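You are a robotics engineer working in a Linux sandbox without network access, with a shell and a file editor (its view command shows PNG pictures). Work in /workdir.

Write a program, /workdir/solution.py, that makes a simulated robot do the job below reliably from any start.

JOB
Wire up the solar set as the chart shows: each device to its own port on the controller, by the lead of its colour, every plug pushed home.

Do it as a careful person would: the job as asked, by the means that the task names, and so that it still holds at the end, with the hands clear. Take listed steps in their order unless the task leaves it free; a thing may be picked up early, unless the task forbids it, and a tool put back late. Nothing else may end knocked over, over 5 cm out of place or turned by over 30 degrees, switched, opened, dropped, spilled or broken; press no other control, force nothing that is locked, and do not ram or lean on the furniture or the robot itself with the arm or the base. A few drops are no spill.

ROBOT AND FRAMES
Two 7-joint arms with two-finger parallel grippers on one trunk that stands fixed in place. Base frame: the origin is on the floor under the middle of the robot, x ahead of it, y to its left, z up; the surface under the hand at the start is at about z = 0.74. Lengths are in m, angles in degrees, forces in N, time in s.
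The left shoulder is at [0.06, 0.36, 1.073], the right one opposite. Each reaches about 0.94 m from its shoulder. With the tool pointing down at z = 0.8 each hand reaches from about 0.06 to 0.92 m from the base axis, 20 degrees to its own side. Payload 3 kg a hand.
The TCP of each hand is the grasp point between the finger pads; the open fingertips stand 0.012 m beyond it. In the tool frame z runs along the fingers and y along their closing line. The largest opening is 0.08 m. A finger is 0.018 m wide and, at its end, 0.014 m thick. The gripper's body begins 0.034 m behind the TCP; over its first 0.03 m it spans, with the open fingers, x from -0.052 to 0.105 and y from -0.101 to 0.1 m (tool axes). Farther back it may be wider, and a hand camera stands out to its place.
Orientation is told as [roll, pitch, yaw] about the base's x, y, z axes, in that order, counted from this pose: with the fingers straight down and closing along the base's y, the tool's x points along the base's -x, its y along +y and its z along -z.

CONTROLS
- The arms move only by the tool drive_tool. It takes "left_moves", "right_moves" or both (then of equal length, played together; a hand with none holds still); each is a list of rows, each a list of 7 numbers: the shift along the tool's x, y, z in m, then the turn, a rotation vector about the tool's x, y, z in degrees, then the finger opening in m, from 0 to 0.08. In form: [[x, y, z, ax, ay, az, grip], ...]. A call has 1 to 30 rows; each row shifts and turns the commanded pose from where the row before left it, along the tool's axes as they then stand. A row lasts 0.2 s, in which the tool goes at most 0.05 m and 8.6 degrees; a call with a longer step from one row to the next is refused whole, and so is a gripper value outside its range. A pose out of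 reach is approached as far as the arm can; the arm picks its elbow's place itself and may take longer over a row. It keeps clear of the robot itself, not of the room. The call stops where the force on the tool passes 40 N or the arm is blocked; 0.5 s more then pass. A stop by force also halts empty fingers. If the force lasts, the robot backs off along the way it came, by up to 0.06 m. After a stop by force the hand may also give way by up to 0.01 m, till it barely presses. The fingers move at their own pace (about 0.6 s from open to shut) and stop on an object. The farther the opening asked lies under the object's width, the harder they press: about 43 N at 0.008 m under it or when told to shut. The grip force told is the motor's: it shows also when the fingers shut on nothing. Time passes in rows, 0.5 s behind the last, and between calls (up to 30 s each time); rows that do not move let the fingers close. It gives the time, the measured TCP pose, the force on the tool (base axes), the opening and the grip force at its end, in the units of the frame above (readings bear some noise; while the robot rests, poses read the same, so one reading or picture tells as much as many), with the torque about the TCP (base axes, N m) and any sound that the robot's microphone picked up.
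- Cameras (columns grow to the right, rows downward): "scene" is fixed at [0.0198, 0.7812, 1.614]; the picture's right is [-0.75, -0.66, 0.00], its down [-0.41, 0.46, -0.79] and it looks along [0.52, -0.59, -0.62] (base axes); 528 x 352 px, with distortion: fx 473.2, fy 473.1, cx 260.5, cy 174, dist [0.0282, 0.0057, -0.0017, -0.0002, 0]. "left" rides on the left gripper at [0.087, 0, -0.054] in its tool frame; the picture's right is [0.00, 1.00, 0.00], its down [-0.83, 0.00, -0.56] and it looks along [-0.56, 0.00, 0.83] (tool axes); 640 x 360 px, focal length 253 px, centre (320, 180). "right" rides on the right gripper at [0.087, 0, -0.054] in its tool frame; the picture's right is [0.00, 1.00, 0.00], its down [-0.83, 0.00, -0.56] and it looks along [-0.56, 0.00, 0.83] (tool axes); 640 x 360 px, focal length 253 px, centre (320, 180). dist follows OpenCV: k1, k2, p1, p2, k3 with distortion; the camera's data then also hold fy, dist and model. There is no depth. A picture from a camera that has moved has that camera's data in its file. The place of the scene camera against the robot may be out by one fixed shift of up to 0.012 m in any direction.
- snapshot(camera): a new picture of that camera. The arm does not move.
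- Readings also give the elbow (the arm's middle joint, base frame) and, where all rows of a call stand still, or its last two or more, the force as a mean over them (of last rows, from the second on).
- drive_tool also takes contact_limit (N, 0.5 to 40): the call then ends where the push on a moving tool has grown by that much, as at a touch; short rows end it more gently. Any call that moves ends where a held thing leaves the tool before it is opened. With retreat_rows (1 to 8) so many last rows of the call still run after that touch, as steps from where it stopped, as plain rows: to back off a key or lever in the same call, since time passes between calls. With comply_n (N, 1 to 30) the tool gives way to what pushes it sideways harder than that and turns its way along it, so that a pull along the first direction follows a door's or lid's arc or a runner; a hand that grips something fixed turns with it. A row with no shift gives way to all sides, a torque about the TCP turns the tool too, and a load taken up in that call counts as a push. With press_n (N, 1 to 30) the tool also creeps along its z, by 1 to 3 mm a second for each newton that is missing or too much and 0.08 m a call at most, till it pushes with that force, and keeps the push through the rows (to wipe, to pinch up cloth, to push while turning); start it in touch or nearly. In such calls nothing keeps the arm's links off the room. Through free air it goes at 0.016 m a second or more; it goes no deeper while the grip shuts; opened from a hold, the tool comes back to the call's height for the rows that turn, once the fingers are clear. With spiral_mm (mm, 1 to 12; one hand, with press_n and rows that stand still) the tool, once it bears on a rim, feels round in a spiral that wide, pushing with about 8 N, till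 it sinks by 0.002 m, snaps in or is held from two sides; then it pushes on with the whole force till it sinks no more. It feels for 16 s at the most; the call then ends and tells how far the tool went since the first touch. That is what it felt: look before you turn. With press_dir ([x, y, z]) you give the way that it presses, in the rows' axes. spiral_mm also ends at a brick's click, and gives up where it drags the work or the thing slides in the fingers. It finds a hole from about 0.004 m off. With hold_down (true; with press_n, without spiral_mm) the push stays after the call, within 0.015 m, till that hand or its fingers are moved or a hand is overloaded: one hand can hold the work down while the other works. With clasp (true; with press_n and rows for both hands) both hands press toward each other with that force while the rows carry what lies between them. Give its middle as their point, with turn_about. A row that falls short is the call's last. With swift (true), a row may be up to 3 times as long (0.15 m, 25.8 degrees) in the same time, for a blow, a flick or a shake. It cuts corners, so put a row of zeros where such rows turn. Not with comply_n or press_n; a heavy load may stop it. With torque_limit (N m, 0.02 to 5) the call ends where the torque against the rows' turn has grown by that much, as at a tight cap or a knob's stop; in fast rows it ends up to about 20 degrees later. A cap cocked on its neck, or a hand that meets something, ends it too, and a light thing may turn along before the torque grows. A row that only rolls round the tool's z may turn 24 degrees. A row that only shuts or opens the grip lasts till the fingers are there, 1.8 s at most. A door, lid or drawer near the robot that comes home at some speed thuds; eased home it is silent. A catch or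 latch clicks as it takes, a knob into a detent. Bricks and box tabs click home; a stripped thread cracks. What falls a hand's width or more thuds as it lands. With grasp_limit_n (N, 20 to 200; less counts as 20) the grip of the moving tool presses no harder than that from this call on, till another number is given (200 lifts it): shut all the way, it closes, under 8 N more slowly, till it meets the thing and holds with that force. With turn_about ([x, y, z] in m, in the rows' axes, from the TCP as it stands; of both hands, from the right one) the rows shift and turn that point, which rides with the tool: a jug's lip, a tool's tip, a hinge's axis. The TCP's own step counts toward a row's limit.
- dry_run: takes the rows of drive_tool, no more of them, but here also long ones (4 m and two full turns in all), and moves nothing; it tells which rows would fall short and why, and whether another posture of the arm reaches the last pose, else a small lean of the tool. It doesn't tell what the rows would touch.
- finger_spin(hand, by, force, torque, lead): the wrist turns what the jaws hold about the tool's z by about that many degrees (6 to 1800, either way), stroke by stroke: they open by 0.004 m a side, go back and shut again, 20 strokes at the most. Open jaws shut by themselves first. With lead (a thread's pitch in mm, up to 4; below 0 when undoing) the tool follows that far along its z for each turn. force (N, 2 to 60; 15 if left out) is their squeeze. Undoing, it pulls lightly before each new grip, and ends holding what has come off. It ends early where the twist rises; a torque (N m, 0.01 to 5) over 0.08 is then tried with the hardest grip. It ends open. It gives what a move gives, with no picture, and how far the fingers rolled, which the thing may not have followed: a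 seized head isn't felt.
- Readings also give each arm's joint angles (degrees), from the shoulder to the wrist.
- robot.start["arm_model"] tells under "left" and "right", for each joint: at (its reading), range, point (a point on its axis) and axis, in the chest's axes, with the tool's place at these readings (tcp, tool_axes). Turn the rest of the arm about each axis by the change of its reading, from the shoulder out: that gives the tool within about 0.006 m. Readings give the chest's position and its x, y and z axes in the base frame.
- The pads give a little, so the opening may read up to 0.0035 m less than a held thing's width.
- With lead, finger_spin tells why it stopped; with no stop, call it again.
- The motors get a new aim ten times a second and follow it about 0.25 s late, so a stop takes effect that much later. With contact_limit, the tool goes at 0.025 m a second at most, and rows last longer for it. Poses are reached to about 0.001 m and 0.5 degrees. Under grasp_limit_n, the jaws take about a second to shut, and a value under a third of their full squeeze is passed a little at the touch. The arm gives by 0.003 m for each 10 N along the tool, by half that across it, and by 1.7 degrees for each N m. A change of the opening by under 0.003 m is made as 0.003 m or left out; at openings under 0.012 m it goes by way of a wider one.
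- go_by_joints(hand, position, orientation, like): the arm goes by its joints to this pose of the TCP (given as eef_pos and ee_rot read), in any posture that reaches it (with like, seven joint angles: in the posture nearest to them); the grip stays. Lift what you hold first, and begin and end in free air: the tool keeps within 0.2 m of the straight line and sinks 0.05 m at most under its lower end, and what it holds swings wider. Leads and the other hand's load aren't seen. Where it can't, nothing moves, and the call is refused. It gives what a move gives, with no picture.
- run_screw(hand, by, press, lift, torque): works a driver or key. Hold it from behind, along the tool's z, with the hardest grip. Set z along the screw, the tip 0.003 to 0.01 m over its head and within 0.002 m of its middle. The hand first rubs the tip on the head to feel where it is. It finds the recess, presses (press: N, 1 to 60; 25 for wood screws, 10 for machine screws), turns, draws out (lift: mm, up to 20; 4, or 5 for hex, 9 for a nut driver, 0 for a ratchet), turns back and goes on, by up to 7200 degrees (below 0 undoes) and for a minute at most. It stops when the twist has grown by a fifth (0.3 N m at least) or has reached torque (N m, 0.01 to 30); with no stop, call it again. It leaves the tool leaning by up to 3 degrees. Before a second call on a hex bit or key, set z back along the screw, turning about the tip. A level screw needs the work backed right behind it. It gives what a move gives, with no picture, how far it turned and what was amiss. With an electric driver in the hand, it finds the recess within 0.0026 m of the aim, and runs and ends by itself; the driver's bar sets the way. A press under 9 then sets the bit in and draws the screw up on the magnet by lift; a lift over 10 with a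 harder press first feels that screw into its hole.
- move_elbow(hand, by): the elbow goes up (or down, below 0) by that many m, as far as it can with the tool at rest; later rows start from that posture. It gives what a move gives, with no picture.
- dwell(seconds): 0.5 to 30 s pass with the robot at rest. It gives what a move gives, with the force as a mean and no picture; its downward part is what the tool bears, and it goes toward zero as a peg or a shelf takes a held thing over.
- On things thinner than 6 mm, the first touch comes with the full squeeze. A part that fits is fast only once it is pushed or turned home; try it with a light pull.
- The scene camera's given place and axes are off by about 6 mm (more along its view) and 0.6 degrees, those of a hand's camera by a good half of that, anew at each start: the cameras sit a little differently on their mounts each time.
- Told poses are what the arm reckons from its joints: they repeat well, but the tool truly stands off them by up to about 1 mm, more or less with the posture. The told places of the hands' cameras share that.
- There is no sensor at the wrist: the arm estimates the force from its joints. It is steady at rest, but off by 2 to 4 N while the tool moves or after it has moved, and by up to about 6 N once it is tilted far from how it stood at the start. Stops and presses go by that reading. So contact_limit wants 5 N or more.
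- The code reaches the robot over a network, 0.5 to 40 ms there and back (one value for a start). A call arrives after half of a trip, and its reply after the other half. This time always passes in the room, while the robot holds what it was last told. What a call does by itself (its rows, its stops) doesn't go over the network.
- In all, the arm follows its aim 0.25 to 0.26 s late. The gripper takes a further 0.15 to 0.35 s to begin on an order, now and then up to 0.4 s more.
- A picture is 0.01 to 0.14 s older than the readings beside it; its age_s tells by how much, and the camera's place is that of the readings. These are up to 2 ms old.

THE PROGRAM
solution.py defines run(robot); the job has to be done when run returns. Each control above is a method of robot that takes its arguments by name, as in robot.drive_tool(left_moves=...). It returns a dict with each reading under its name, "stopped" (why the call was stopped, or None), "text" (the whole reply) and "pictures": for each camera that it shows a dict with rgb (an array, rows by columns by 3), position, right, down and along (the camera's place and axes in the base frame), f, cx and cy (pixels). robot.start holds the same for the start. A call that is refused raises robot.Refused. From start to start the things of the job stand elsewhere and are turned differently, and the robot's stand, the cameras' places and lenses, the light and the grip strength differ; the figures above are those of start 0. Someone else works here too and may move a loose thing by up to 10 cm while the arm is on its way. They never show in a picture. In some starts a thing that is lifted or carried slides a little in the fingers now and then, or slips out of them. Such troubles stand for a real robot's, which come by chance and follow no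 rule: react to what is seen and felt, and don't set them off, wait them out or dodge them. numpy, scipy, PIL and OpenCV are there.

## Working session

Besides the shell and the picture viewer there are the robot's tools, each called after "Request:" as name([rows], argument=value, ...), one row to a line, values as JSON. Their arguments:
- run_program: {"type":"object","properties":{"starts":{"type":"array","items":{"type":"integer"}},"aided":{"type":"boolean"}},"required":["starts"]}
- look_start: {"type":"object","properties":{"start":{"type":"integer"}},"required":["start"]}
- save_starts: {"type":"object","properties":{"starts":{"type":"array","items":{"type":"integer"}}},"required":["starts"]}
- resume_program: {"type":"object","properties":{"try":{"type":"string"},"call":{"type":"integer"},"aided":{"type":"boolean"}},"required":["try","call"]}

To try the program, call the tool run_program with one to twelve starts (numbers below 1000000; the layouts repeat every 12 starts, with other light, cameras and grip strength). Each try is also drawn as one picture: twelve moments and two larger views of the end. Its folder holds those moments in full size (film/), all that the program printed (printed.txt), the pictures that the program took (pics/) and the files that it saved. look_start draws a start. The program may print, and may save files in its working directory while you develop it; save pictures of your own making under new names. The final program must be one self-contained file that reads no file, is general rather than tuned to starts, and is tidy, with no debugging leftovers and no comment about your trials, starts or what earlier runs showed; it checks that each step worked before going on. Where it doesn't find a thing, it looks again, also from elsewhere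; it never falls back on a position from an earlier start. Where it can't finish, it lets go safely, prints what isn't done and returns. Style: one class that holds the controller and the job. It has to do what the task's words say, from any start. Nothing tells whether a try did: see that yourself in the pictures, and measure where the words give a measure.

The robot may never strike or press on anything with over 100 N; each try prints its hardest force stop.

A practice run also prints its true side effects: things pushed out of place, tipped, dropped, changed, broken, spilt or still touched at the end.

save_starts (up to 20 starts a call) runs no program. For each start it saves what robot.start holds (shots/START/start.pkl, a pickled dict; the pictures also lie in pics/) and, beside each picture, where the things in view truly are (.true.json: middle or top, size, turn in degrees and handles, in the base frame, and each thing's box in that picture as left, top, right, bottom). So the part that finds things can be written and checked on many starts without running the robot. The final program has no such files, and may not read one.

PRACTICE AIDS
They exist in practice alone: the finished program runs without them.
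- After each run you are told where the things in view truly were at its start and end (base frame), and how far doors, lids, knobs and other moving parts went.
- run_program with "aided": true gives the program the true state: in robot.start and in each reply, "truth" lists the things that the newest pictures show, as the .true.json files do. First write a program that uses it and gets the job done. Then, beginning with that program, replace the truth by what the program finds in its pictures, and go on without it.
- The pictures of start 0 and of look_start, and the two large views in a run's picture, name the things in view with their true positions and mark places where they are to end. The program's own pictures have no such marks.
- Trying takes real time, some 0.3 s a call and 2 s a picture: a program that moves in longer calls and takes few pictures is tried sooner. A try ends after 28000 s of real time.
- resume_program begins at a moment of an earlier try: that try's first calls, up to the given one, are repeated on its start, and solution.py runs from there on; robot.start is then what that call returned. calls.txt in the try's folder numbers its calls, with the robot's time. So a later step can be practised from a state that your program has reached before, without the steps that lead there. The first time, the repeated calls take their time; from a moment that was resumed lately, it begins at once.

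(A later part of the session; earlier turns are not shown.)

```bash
        return (max(0.012 - fixed, 0) * 200 + max(0.006 - plugs, 0) * 300 + 0.6 * min(pinched, 12) + 0.35 * np.sqrt(brushed)
                + self.misgivings(goal))

    def misgivings(self, goal):
        """A cost for poses like those in which a step has failed."""
        return sum((np.linalg.norm(goal.position - failed.position) < 0.025)
                   * (1 + 3 * np.exp(-(np.linalg.norm(goal.axes - failed.axes) / 0.35) ** 2)) for failed in self.failures)

    def grasp_pose(self, plug, tilt, skew, back, lift):
        """The pose that takes a plug by its sides, the camera on the pin's side."""
        axis = plug.axes[:, 0]
        tilt += np.degrees(np.arcsin(-axis[2]))
        position = plug.centre - back * axis + UP * (finger_drop(tilt) - HALF_WIDTH + lift)
        position[2] = max(position[2], self.table + finger_drop(tilt) + lift)
        return pose(position, bearing(-axis) + skew, tilt)

    def grasps(self, hand, plug, tilts, backs):
        """The best ways in which a hand can take a plug. Tilts and backs are listed with their costs."""
        things, ways = self.obstacles(plug), []
        for (tilt, tilt_cost), (back, back_cost), skew, lift in itertools.product(tilts, backs, (0, 15, -15, 28, -28), (0.003, 0.0055)):
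            goal = self.grasp_pose(plug, tilt, skew, back, lift)
            cost = tilt_cost + back_cost + (skew / 18) ** 2 + (lift - 0.003) * 300 + strain(hand, goal)
            ways += [Record(cost=cost + (self.AJAR - opening) * 100, style=(tilt, skew, back, lift), pose=goal, opening=opening + 0.0004 * abs(skew))
                     for opening in (self.AJAR, 0.023)]
        return cheapest(ways, lambda way: self.crowding(way.pose, things, way.opening), 2)

    def cable_grasps(self, hand, colour, plug):
        """The best ways in which a hand can take a cable near its loose plug, or far from its seated one if that isn't seen."""
        start = plug.centre - TAIL * plug.axes[:, 0] if plug else self.anchor(colour)
        sections, things, ways = cable_sections(self.cables[colour], start) if start is not None else [], self.obstacles(), []
        for rank, section in enumerate(sections if plug else sections[::-1]):
            length, way = (TAIL + section.length, section.way) if plug else (0.17, -section.way)
            for turn, tilt in itertools.product((0, 180), (0, 15, -15)) if 0.045 < length < 0.25 else ():
                goal = raised(pose(section.point, bearing(way) + turn, tilt), self.table + finger_drop(tilt) + 0.001)
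                ways.append(Record(cost=3 + 0.2 * rank + abs(tilt) / 20 + strain(hand, goal), style=None, pose=goal, opening=0.022,
                                   length=length, turn=turn, section=section))

        def crowding(way):
            local = (things.soft - way.section.point) @ plug_axes(way.section.way)
            foreign = things.soft[(np.abs(local) > [0.03, 0.008, 0.015]).any(1)]
            return self.crowding(way.pose, Record(boxes=things.boxes, hard=things.hard, soft=foreign), way.opening, 2 * CABLE_RADIUS)

        return cheapest(ways, crowding, 3)

    def pushes(self, hand, key, held, things):
        """The best poses in which a hand can push a held plug home, all turned differently."""
        options = []
        for yaw in range(-90, 91, 5):
            goal = upright_over(self.sockets[key], held, yaw, HALF_LENGTH - PIN_TIP)
            options.append(Record(cost=strain(hand, goal) + (yaw / 70) ** 2, pose=goal))
        best = []
        for push in cheapest(options, lambda option: self.crowding(option.pose, things, self.AJAR), len(options)):
            if all(abs(push.pose.yaw - other.pose.yaw) > 15 for other in best):
                best.append(push)
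        return best[:4]

    def anchor(self, colour):
        """Where this lead's cable leaves its seated plug, if it has one."""
        return next((self.sockets[key] + UP * (HALF_LENGTH + TAIL) for key in self.seated if key[0] == colour), None)

    def carry_route(self, hand, start, goal):
        return [self.above(hand, start, self.CARRY), self.above(hand, goal, self.CARRY), goal]

    def arm_cost(self, plan):
        """Chooses the posture for a plan that takes something up and sets it down, and gives that posture's cost."""
        grasp = plan.way.pose
        plan.route = ([self.above(plan.hand, grasp, self.TRAVEL), grasp] + self.carry_route(plan.hand, grasp, plan.goal)
                      + [self.above(plan.hand, plan.goal, self.TRAVEL)])
        plan.joints, cost = self.posture_for(plan.hand, plan.route)
        return cost if cost < 8 else np.inf

    def plan_connection(self, colour):
        """The best way to take a plug of this colour as it lies and push it into the lead's next socket."""
        key, plans = self.open_sockets(colour)[0], []
        for plug, hand in itertools.product(self.plugs[colour], HANDS):
            things = self.obstacles(plug, cable_stays=False)
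            left_at_edge = sum(max(self.bench[0] + 0.09 - other.centre[0], 0) for other in self.plugs[colour] if other is not plug)
            for way in self.grasps(hand, plug, ((-45, 0.0), (-40, 0.5), (-50, 0.5)), ((0.007, 0.0), (0.01, 0.5), (0.004, 0.7))):
                for push in self.pushes(hand, key, as_held(plug, way.pose), things):
                    cost = way.cost + push.cost + 30 * left_at_edge + abs(wrapped(push.pose.yaw - way.pose.yaw)) / 120
                    plans.append(Record(cost=cost, hand=hand, colour=colour, plug=plug, way=way, key=key, goal=push.pose))
        return next(iter(cheapest(plans, self.arm_cost, 1, 32)), None)

    def resting_places(self, colour, plug, origin):
        """Places and directions in which to lay a plug, each with a plan for connecting it from there."""
        things, anchor = self.obstacles(plug or Record(colour=colour), cable_stays=False), self.anchor(colour)
        held, key = Record(centre=np.array([-0.003, 0.0, 0.013]), axis=unit([1.0, 0.0, 1.0])), self.open_sockets(colour)[0]
        pushes = {hand: self.pushes(hand, key, held, things) for hand in HANDS}
        places = []
        for spot in level_grid(*(self.bench + [0.07, -0.09, 0.1, -0.1]), self.table + HALF_WIDTH, 0.025).reshape(-1, 3):
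            room, distance = np.linalg.norm((np.vstack([things.hard, things.soft]) - spot)[:, :2], axis=1).min(), np.linalg.norm(spot - origin)
            if anchor is None:
                natural, cost = bearing(plug.axes[:, 0]), 15 * distance
            else:
                span = np.linalg.norm((spot - anchor)[:2])
                natural, cost = bearing(spot - anchor), 4 * distance + 12 * abs(span - 0.28) + (np.inf if span > self.SPAN else 0)
            cost += 30 * max(0.07 - room, 0) + 25 * max(self.bench[0] + 0.11 - spot[0], 0) + 60 * max(0.05 - distance, 0)
            if room > 0.022 and box_distance(spot[None], things.boxes)[0] > 0.04 and cost < np.inf:
                for turn, hand in itertools.product((0, 25, -25, 50, -50, 80, -80), HANDS):
                    laid = Record(centre=spot, axes=plug_axes(heading(natural + turn)), hand=hand, pushes=pushes[hand], things=things)
                    laid.way = Record(pose=self.grasp_pose(laid, -45, 0, 0.007, 0.003))
                    laid.cost = cost + (turn / 40) ** 2 + 2 * strain(hand, laid.way.pose) + min([np.inf] + [push.cost for push in laid.pushes])
                    places.append(laid)
        return cheapest(places, lambda laid: self.crowding(laid.way.pose, things, 0.06), 150, 600)

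    def plan_transfer(self, colour):
        """The best way to move a plug of this colour to a better place, by its body or else by its cable."""
        plans = []
        for plug in self.plugs[colour] or [None]:
            ways = {hand: self.cable_grasps(hand, colour, plug)
                    + (self.grasps(hand, plug, ((-20, 0.0), (0, 0.2), (-45, 0.3), (15, 0.6)), ((0.004, 0.0), (0.0, 0.3), (0.009, 0.3))) if plug else [])
                    for hand in HANDS}
            origins = [way.pose.position for hand in HANDS for way in ways[hand]]
            for laid in self.resting_places(colour, plug, plug.centre if plug else origins[0]) if origins else ():
                for hand, way in ((hand, way) for hand in HANDS for way in ways[hand]):
                    if way.style:
                        goal = self.grasp_pose(laid, way.style[0], 0, way.style[2], way.style[3] + 0.001)
                    else:
                        goal = pose(laid.centre - way.length * laid.axes[:, 0] + 0.013 * UP, bearing(laid.axes[:, 0]) + way.turn, way.pose.tilt)
                    cost = way.cost + laid.cost + strain(hand, goal) + abs(wrapped(goal.yaw - way.pose.yaw)) / 90
                    plans.append(Record(cost=cost, hand=hand, colour=colour, plug=plug, way=way, laid=laid, goal=goal))

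        def both_moves(plan):
            laid = plan.laid
            if not hasattr(laid, 'onward'):
                laid.onward = min(self.arm_cost(Record(hand=laid.hand, way=laid.way, goal=push.pose)) for push in laid.pushes[:2])
            return laid.onward + self.arm_cost(plan) if laid.onward < np.inf else np.inf

        plans = cheapest(plans, lambda plan: self.crowding(plan.goal, plan.laid.things, self.AJAR), 30, 600)
        return next(iter(cheapest(plans, both_moves, 1)), None)

    # ------------------------------------------------------------------------------------------ handling

    def fail(self, goal):
        self.failures.append(goal)
        return False

    def holds_plug(self, hand):
        return 0.0105 < self.readings[hand + '_opening'] < 0.0155

    def withdraw(self, hand):
        """Opens the fingers a little and takes the hand back and up."""
        self.set_fingers(hand, max(self.opening[hand], self.AJAR - 0.003))
        here = self.where(hand)
        self.feel(hand, [shifted(here, -0.04 * here.axes[:, 2])])
        self.rise(hand)

    def approach(self, plan):
        """Brings the open hand to just over its grasp, the other one out of the way."""
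        hand, grasp = plan.hand, plan.way.pose
        self.park(*(other for other in HANDS if other != hand))
        if not self.swing_to(hand, plan.route, plan.joints):
            return False
        self.opening[hand] = plan.way.opening + 0.012
        return self.move({hand: [self.above(hand, grasp, self.CARRY)]}) and self.feel(hand, [shifted(grasp, 0.045 * UP)])

    def grip(self, hand, grasp, opening):
        """Goes down around a plug or cable and shuts the fingers. True if the hand got there."""
        self.opening[hand] = opening
        self.move({hand: [shifted(grasp, 0.03 * UP)]})
        self.rest()
        if not (self.feel(hand, [grasp], 8, 0.004) or self.is_at(hand, grasp, 0.003)):
            return False
        self.set_fingers(hand, 0.0)
        return True

    def take_plug(self, plan):
        """Takes a plug after a close look at it. Gives how it sits in the hand, or None."""
        hand, plug = plan.hand, plan.plug
        seen = fit_plug([self.interpret(*self.photograph(hand))], plug.colour, plug.centre, plug.axes, LYING_SLACK)
        if seen.views and (seen.fill < 0.55 or seen.spill > 0.4 or np.linalg.norm(seen.centre - plug.centre) > 0.012):
            return None
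        if not self.grip(hand, self.grasp_pose(seen, *plan.way.style), plan.way.opening) or not self.holds_plug(hand):
            return None
        held = as_held(seen, self.where(hand))
        self.feel(hand, [shifted(self.where(hand), 0.05 * UP)])
        if self.holds_plug(hand) and self.points_forward(hand, plug.colour, held):
            return held
        self.set_down(hand, plan.way.pose)
        return None

    def points_forward(self, hand, colour, held):
        """Whether it is the pin, and not the cable, that sticks out of the fingers."""
        view = self.interpret(*self.photograph(hand))
        beyond = held.centre + np.linspace(0.026, 0.04, 8)[:, None, None] * held.axis + np.outer(np.linspace(-0.004, 0.004, 5), [0, 1, 0])
        return sample(view, view.shares[colour], view.tool.position + beyond @ view.tool.axes.T).max(1).min() < 0.7

    def set_down(self, hand, goal):
        """Lowers what the hand holds to a pose near by, until it touches."""
        return self.feel(hand, [shifted(goal, 0.02 * UP)]) and (self.feel(hand, [shifted(goal, 0.001 * UP)], 8, 0.004) or True)

    def put_back(self, plan):
        """Lays whatever the hand still holds down where it was taken from."""
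        if self.readings[plan.hand + '_opening'] > 0.0015:
            self.feel(plan.hand, self.carry_route(plan.hand, self.where(plan.hand), plan.way.pose)[:2])
            self.set_down(plan.hand, plan.way.pose)

    def clear_socket(self, hand, over, sweep):
        """Feels for the top beside a socket and wipes cables off it with the pin. Gives the TCP's height at the touch."""
        level, top = attitude(over.yaw, 0), None
        for side in (1, -1, 1, -1):
            beside = shifted(over, level @ [0, 0.008 * side, 0])
            self.feel(hand, [raised(beside, over.position[2] + 0.009 if top is None else top + 0.003)], 8)
            self.rest()
            self.feel(hand, [shifted(beside, -0.009 * UP)], 5, 0.001)
            touch = self.where(hand).position[2]
            if top is not None and touch > top - 0.0012:
                return min(top, touch)
            top = touch
            middle = shifted(over, UP * (top + 0.001 - over.position[2]))
            turns = np.linspace(0, 3 * np.pi, 16)
            ring = np.column_stack([-0.016 * np.sin(turns), 0.011 * side * np.cos(turns), 0 * turns]) * sweep
            self.feel(hand, [shifted(self.where(hand), 0.001 * UP)] + [shifted(middle, level @ point) for point in ring], 10)
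        return top

    def insert(self, hand, key, held, yaw):
        """Pushes the held plug into the socket under it until it clicks and its shoulder is down. True if it is home."""
        over, ahead = upright_over(self.sockets[key], held, yaw), heading(yaw)
        nudges, sweep, clicked = [0.0055 * ahead, -0.011 * ahead, None], 1.0, False
        for attempts_left in (3, 2, 1, 0):
            top = self.clear_socket(hand, over, sweep)
            self.feel(hand, [shifted(over, UP * (top + 0.002 - over.position[2]))], 10)
            if not self.holds_plug(hand):
                return False
            down = (-UP @ self.where(hand).axes).tolist()
            self.readings = self.robot.drive_tool(**{hand + '_moves': [[0.0] * 7] * 8}, press_n=28, press_dir=down, spiral_mm=5)
            here, clicked = self.where(hand), 'snap' in self.readings['text'].partition('heard')[2]
            depth = top - here.position[2]
            if clicked and (depth > PIN_TIP - HALF_LENGTH - 0.0013 or not attempts_left):
                return True
            if not self.feel(hand, [raised(here, top + 0.012)], 38, 0.003) and clicked:
                return True
            if depth > 0.0025:
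                over, sweep = shifted(over, (here.position - over.position) * [1, 1, 0]), sweep + 0.4
            elif nudges[0] is None:
                break
            else:
                over = shifted(over, nudges.pop(0))
        return False

    def connect(self, plan):
        hand, yaw = plan.hand, plan.goal.yaw
        held = self.approach(plan) and self.take_plug(plan)
        if not held:
            return self.fail(plan.way.pose)
        over = upright_over(self.sockets[plan.key], held, yaw, 0.015)
        if self.feel(hand, self.carry_route(hand, self.where(hand), over)) and self.insert(hand, plan.key, held, yaw):
            self.seated[plan.key] = plug_axes(-UP, self.where(hand).axes[:, 1])
            return True
        self.put_back(plan)
        return self.fail(plan.goal)

    def transfer(self, plan):
        hand, way = plan.hand, plan.way
        if not self.approach(plan):
            return self.fail(way.pose)
        if way.style:
            taken, route = self.take_plug(plan), self.carry_route(hand, way.pose, plan.goal)[:2]
        else:
            taken = self.grip(hand, way.pose, way.opening) and 0.001 < self.readings[hand + '_opening'] < 0.007
            height = np.clip(way.length + 0.03, 0.11, self.TRAVEL)
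            over = shifted(plan.goal, plan.laid.axes[:, 0] * max(way.length - 0.05, 0))
            route = [self.above(hand, way.pose, height), self.above(hand, over, height)]
        if not taken:
            return self.fail(way.pose)
        if self.feel(hand, route) and self.set_down(hand, plan.goal):
            return True
        self.put_back(plan)
        return self.fail(plan.goal)

    # ------------------------------------------------------------------------------------------ the job

    def advance(self, colour):
        """Does the next thing that this lead needs. None if nothing can be done for it now, else whether it worked."""
        connection = self.plan_connection(colour)
        transfer = None if connection and connection.cost < 10 else self.plan_transfer(colour)
        if connection and (not transfer or connection.cost < transfer.cost + 4):
            plan, action = connection, self.connect
        elif transfer:
            plan, action = transfer, self.transfer
        else:
            return None
        worked = action(plan)
        if self.where(plan.hand).position[2] < self.table + self.CARRY or self.opening[plan.hand] == 0:
            self.withdraw(plan.hand)
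        return worked

    def wire_up(self):
        """Looks, does one step, and looks again, until every socket holds its plug."""
        shifts = itertools.cycle([(0.05, 0.04, 0.02), (-0.05, -0.02, 0.01), (0.03, -0.04, 0.04)])
        for _ in range(40):
            self.survey()
            todo = self.agenda()
            if not todo or min(self.setbacks[colour] for colour in todo) > 11:
                return
            if not self.plugs[todo[0]]:
                self.survey(next(shifts))
            if not self.advance(todo[0]):
                self.setbacks[todo[0]] += 1

    def finish(self):
        """Lets go, clears the hands and tells what isn't done."""
        for hand in HANDS:
            if self.opening[hand] == 0:
                self.withdraw(hand)
        if self.centre is not None:
            self.park(*HANDS)
        missing = [f'{colour} lead at the {CHART[colour] if end == "device" else "controller"}'
                   for colour in COLOURS for _, end in self.open_sockets(colour)]
        print('Not done: ' + ', '.join(missing) if missing else 'All five leads are plugged in.')


def run(robot):
    job = SolarWiring(robot)
    try:
        if job.find_controller() and job.measure_set():
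            job.wire_up()
    finally:
        job.finish()
E
cat /tmp/p1.txt /tmp/looking.txt /tmp/p2.txt /tmp/naming.txt /tmp/p3.txt > src/b_job.py; ./mk.sh final
cd dev; sed -i "s/if k!='palm_points'/if k not in ('palm_points','arms')/" off.py; cat > p4.py <<'E'
from off import *
def show(j,c):
    t=time.time();p=j.plan_connection(c);t1=time.time()-t
    if p: print('  ',c,'connect',p.key[1],p.hand,rel(j,p.plug.centre),p.way.style,f'g{p.way.cost:.1f} y{p.way.pose.yaw:.0f}>{p.goal.yaw:.0f} cost {p.cost:.1f}',np.round(p.joints).astype(int).tolist(),f'{t1:.1f}s')
    if not p or p.cost>10:
        t=time.time();p=j.plan_transfer(c)
        if p: print('  ',c,'transfer',p.hand,p.plug and rel(j,p.plug.centre),p.way.style or round(p.way.length,3),rel(j,p.laid.centre),f'@{bearing(p.laid.axes[:,0]):.0f} g{p.way.cost:.1f} cost {p.cost:.1f} {time.time()-t:.1f}s')
        else: print('  ',c,'no transfer',f'{time.time()-t:.1f}s')
def resurvey(j):
    V=j.views;j.overview=lambda *a:V;j.survey()
if __name__=='__main__':
  for r in sys.argv[1:]:
    j,d=job_from(files(r,'survey')[0]);resurvey(j);print(r,j.agenda())
    for c in COLOURS: show(j,c)
E
python3 p4.py 008_start0 008_start8 007_start13 007_start23
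```

```text
1167 solution.py
008_start0 ['white', 'blue', 'red', 'yellow', 'green']
   red connect port left [-128, 96, 7] (-40, 0, 0.01, 0.003) g2.7 y90>20 cost 4.2 [50, 8, -27, 129, 63, 46, 66] 0.9s
   yellow connect port right [-109, -141, 7] (-45, 0, 0.01, 0.003) g1.3 y-71>0 cost 3.2 [12, 12, -6, 121, 49, 69, 49] 0.8s
   blue transfer left [35, 161, 7] 0.132 [45, 245, 7] @-91 g5.0 cost 9.6 2.3s
   white connect port right [-30, -229, 7] (-45, 0, 0.007, 0.0055) g2.2 y-62>-20 cost 4.0 [21, 31, -28, 96, 49, 91, 39] 0.9s
   green connect port left [-122, 166, 7] (-45, 0, 0.01, 0.0055) g2.0 y93>5 cost 3.9 [21, 4, -7, 134, 65, 48, 59] 1.3s
008_start8 ['white', 'blue', 'red', 'yellow', 'green']
   red connect port right [-165, 106, 7] (-45, 0, 0.01, 0.003) g2.7 y82>-15 cost 5.0 [83, 35, -47, 99, -7, 88, -46] 1.6s
   yellow connect port right [-138, -85, 7] (-45, -28, 0.007, 0.003) g4.9 y-97>-40 cost 7.3 [51, -1, -52, 139, 58, 54, 54] 0.5s
   blue connect port left [8, 229, 7] (-45, 0, 0.007, 0.003) g1.0 y106>0 cost 5.3 [-20, 31, 47, 112, 38, 24, 91] 0.9s
   white connect port right [-10, -198, 7] (-45, 0, 0.01, 0.003) g3.3 y-77>55 cost 5.9 [-52, 37, 47, 98, 16, 73, 62] 0.9s
   green connect port right [-116, 190, 7] (-45, 0, 0.007, 0.003) g2.4 y86>-45 cost 6.0 [57, 44, -16, 72, -19, 100, -42] 2.2s
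007_start13 ['green', 'blue', 'red', 'yellow', 'white']
   red connect port left [-52, 227, 7] (-45, 0, 0.01, 0.003) g1.4 y76>15 cost 2.7 [21, 20, -14, 111, 54, 69, 54] 0.7s
   yellow connect port right [-134, -69, 7] (-45, -28, 0.01, 0.003) g7.5 y-110>-15 cost 9.9 [66, -2, -49, 141, 77, 34, 63] 0.6s
   blue connect port left [42, 194, 7] (-50, 15, 0.01, 0.003) g4.7 y102>-5 cost 6.4 [-18, 31, 35, 105, 50, 38, 75] 0.4s
   white connect port right [-119, -162, 7] (-45, 0, 0.01, 0.0055) g2.4 y-92>-45 cost 4.7 [34, 4, -34, 134, 59, 59, 53] 1.1s
   green connect port left [-151, 132, 7] (-45, 0, 0.01, 0.003) g1.6 y85>-40 cost 5.0 [-52, 25, 79, 134, 38, 31, 76] 1.1s
007_start23 ['white', 'green', 'blue', 'red', 'yellow']
   red connect port left [-10, 188, 7] (-45, 0, 0.01, 0.003) g2.0 y117>40 cost 3.9 [39, 16, -27, 121, 79, 39, 69] 2.1s
   yellow connect port right [-141, -102, 7] (-45, 0, 0.01, 0.003) g2.6 y-124>-35 cost 5.4 [61, -3, -34, 143, 94, 19, 63] 2.3s
   blue connect port left [35, 161, 7] (-50, 28, 0.01, 0.0055) g8.8 y118>20 cost 11.8 [11, 22, 4, 111, 77, 34, 69] 0.5s
   blue transfer left [79, 161, 7] 0.13 [45, 220, 7] @-89 g5.0 cost 10.8 4.9s
   white connect port right [16, -190, 7] (-45, 0, 0.01, 0.003) g1.4 y-98>-40 cost 3.0 [25, 24, -26, 109, 66, 63, 60] 0.6s
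   green connect port right [-120, 91, 7] (-40, 0, 0.01, 0.003) g2.2 y112>60 cost 7.5 [55, 36, -6, 83, -31, 83, -52] 2.1s
```

```bash
cd /workdir && cat mk.sh lg.sh && wc -l src/*.py && cat src/z_debug.py
```

```text
#!/bin/bash
cd /workdir
if [ "$1" = final ]; then cat src/a_head.py src/b_job.py > solution.py; else cat src/a_head.py src/b_job.py src/z_debug.py > solution.py; fi
python3 -m py_compile solution.py && wc -l solution.py
#!/bin/bash
# usage: lg.sh run [from] [count]
grep -v -E "=> .* None|shut 0.013|it sank and bears" /workdir/runs/$1/log.txt | awk '{k=substr($0,index($0,"]")+1,45); if(k!=p || k !~ /dry/) print; p=k}' | sed -e 's/, /,/g; s/ missing \[\]//; s/ spill 0.0[0-9]//; s/ tail \(0.9[0-9]\|1.00\)//; s/ open 0.013[0-9]//; s/drive_tool //; s/    / /' | cut -c1-${4:-190} | tail -n +${2:-1} | head -${3:-80}
  460 src/a_head.py
  707 src/b_job.py
   76 src/z_debug.py
 1243 total


# ======================================================================= practice only
import pickle, time, traceback
np.set_printoptions(precision=4, suppress=True, linewidth=200)
_LOG = []
class Tap:
    def __init__(s, robot):
        s.r = robot; s.start = robot.start; s.Refused = robot.Refused; s.n = 0; s.t = 0.0; s.truth = robot.start.get('truth'); s.pics = 0
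    def __getattr__(s, name):
        def call(**kw):
            r = getattr(s.r, name)(**kw); s.n += 1; s.t = r.get('t', s.t)
            if name == 'snapshot': s.truth = r.get('truth'); s.pics += 1
            if name == 'dry_run' and 'fall short' in r['text']: log('   dry:', r['text'][:230].replace('\n', ' '))
            if name != 'dry_run' and (r.get('stopped') or 'heard' in r['text']):
                log('   ', name, {k: v for k, v in kw.items() if 'moves' not in k and k != 'press_dir'}, 'STOP', str(r.get('stopped'))[:90], [l[:90] for l in r['text'].split('\n') if 'heard' in l or 'first touch' in l])
            return r
        return call
def log(*a):
    with open('log.txt', 'a') as f: f.write(f'[{TAP.n} {TAP.t:.0f}s] ' + ' '.join(str(x) for x in a) + '\n')
def mm(v): return np.round(np.asarray(v) * 1000, 1).tolist()
_fit = fit_plug
def fit_plug(*a):
    global LASTFIT
    LASTFIT = _fit(*a); return LASTFIT
class Debug(SolarWiring):
    def rel(s, p): return np.round((np.asarray(p) - np.r_[s.centre[:2], s.table]) * 1000).astype(int).tolist()
    def true(s, colour, near):
        c = [np.array(t['centre']) for t in TAP.truth or [] if t['name'] == colour + ' plug']
        return min(c, key=lambda x: np.linalg.norm(x - near)) if c else None
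    def keep(s, tag, views, **extra):
        d = dict(state={k: v for k, v in s.__dict__.items() if k not in ('robot', 'views', 'readings')}, truth=TAP.truth, readings={k: v for k, v in s.readings.items() if k not in ('pictures', 'arm_model', 'truth')},
                 views=[{**{k: v for k, v in w.__dict__.items() if k not in ('shares', 'cover', 'lookalike')}, 'rgb': cv2.imencode('.png', w.rgb.astype(np.uint8))[1]} for w in views], **extra)
        pickle.dump(d, open(f'k{TAP.n:04d}_{tag}.pkl', 'wb'))
    def photograph(s, *h):
        s.lastviews = super().photograph(*h); return s.lastviews
    def keep_last(s, tag, **extra):
        v = s.__dict__.pop('lastviews', []); s.keep(tag, v, **extra)
    def move(s, routes, **kw):
        ok = super().move(routes, **kw)
        if not ok:
            for h, g in routes.items():
                w = s.where(h); log('   move failed', h, 'off', mm(w.position - g[-1].position), round(w.yaw - g[-1].yaw), round(w.tilt - g[-1].tilt), 'goal', g[-1].position, round(g[-1].yaw), 'F', s.readings[h + '_wrist_force'], 'q', s.readings[h + '_joint angles'])
        return ok
    def measure_set(s):
        ok = super().measure_set(); log('set', ok, s.centre, {k[0]: s.rel(v) for k, v in s.sockets.items() if k[1] == 'device'}); return ok
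    def survey(s, *a, **k):
        super().survey(*a, **k); s.__dict__.pop('lastviews', None); s.keep('survey', s.views)
        log('SURVEY', ' '.join(f'{c[0]}{s.rel(p.centre)}@{bearing(p.axes[:, 0]):.0f}' for c in COLOURS for p in s.plugs[c]), 'missing', [c for c in COLOURS if len(s.plugs[c]) < len(s.open_sockets(c))])
    def advance(s, colour):
        r = super().advance(colour); log('=>', colour, r); STEPS.append(colour[0] + {True: '+', False: '-', None: '?'}[r]); return r
    def connect(s, p):
        log('CONNECT', p.key, p.hand, s.rel(p.plug.centre), 'style', p.way.style, round(p.way.opening, 3), f'gcost {p.way.cost:.1f} cost {p.cost:.1f} yaw {p.way.pose.yaw:.0f}->{p.yaw}'); return super().connect(p)
    def transfer(s, p):
        log('TRANSFER', p.plug.colour, p.hand, s.rel(p.plug.centre), 'style', p.way.style or f'cable {p.way.length:.3f}', 'to', s.rel(p.laid.centre), f'@{bearing(p.laid.axes[:, 0]):.0f} gcost {p.way.cost:.1f} cost {p.cost:.1f}'); return super().transfer(p)
    def set_fingers(s, h, o):
        w = super().set_fingers(h, o)
        if o == 0: log('   shut', w, s.readings[h + '_finger_force'])
        return w
    def pick(s, h, plug, way):
        r = super().pick(h, plug, way)
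        if not r: log('   pick failed', f'fill {LASTFIT.fill:.2f} spill {LASTFIT.spill:.2f}', mm(LASTFIT.centre - plug.centre)); s.keep_last('pickfail', plug=plug)
        return r
    def inspect(s, h, colour, held):
        r = super().inspect(h, colour, held); w = s.where(h); t = s.true(colour, w.position); A = plug_axes(held.axis, (0, 1, 0)); f = LASTFIT
        log('   held prior', mm(held.centre @ A), 'fit', r and mm(r.centre @ A), r and round(float(np.degrees(np.arctan2(r.axis[0], r.axis[2]))), 1), 'true', None if t is None else mm((t - w.position) @ w.axes @ A), f'fill {f.fill:.2f} spill {f.spill:.2f} tail {f.tail:.2f} open {s.readings[h + "_opening"]}')
        s.keep_last('held', colour=colour, held=held, hand=h); return r
    def press_home(s, h, socket, held):
        t0 = TAP.t; r = super().press_home(h, socket, held); w = s.where(h)
        log('   press', r, 'tip', mm((w.position + w.axes @ (held.centre + PIN_TIP * held.axis) - socket) @ attitude(w.yaw, 0) * [-1, 1, -1]), f'{TAP.t - t0:.1f}s', 'F', s.readings[h + '_wrist_force']); return r
def run(robot):
    global TAP, STEPS
    TAP = Tap(robot); STEPS = []; job = Debug(TAP); t = time.time()
    try: job.wire_up()
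    except Exception: log(traceback.format_exc()); print(traceback.format_exc()[-600:])
    print(' '.join(STEPS), f'{TAP.t:.0f}s real {time.time() - t:.0f}s')
```

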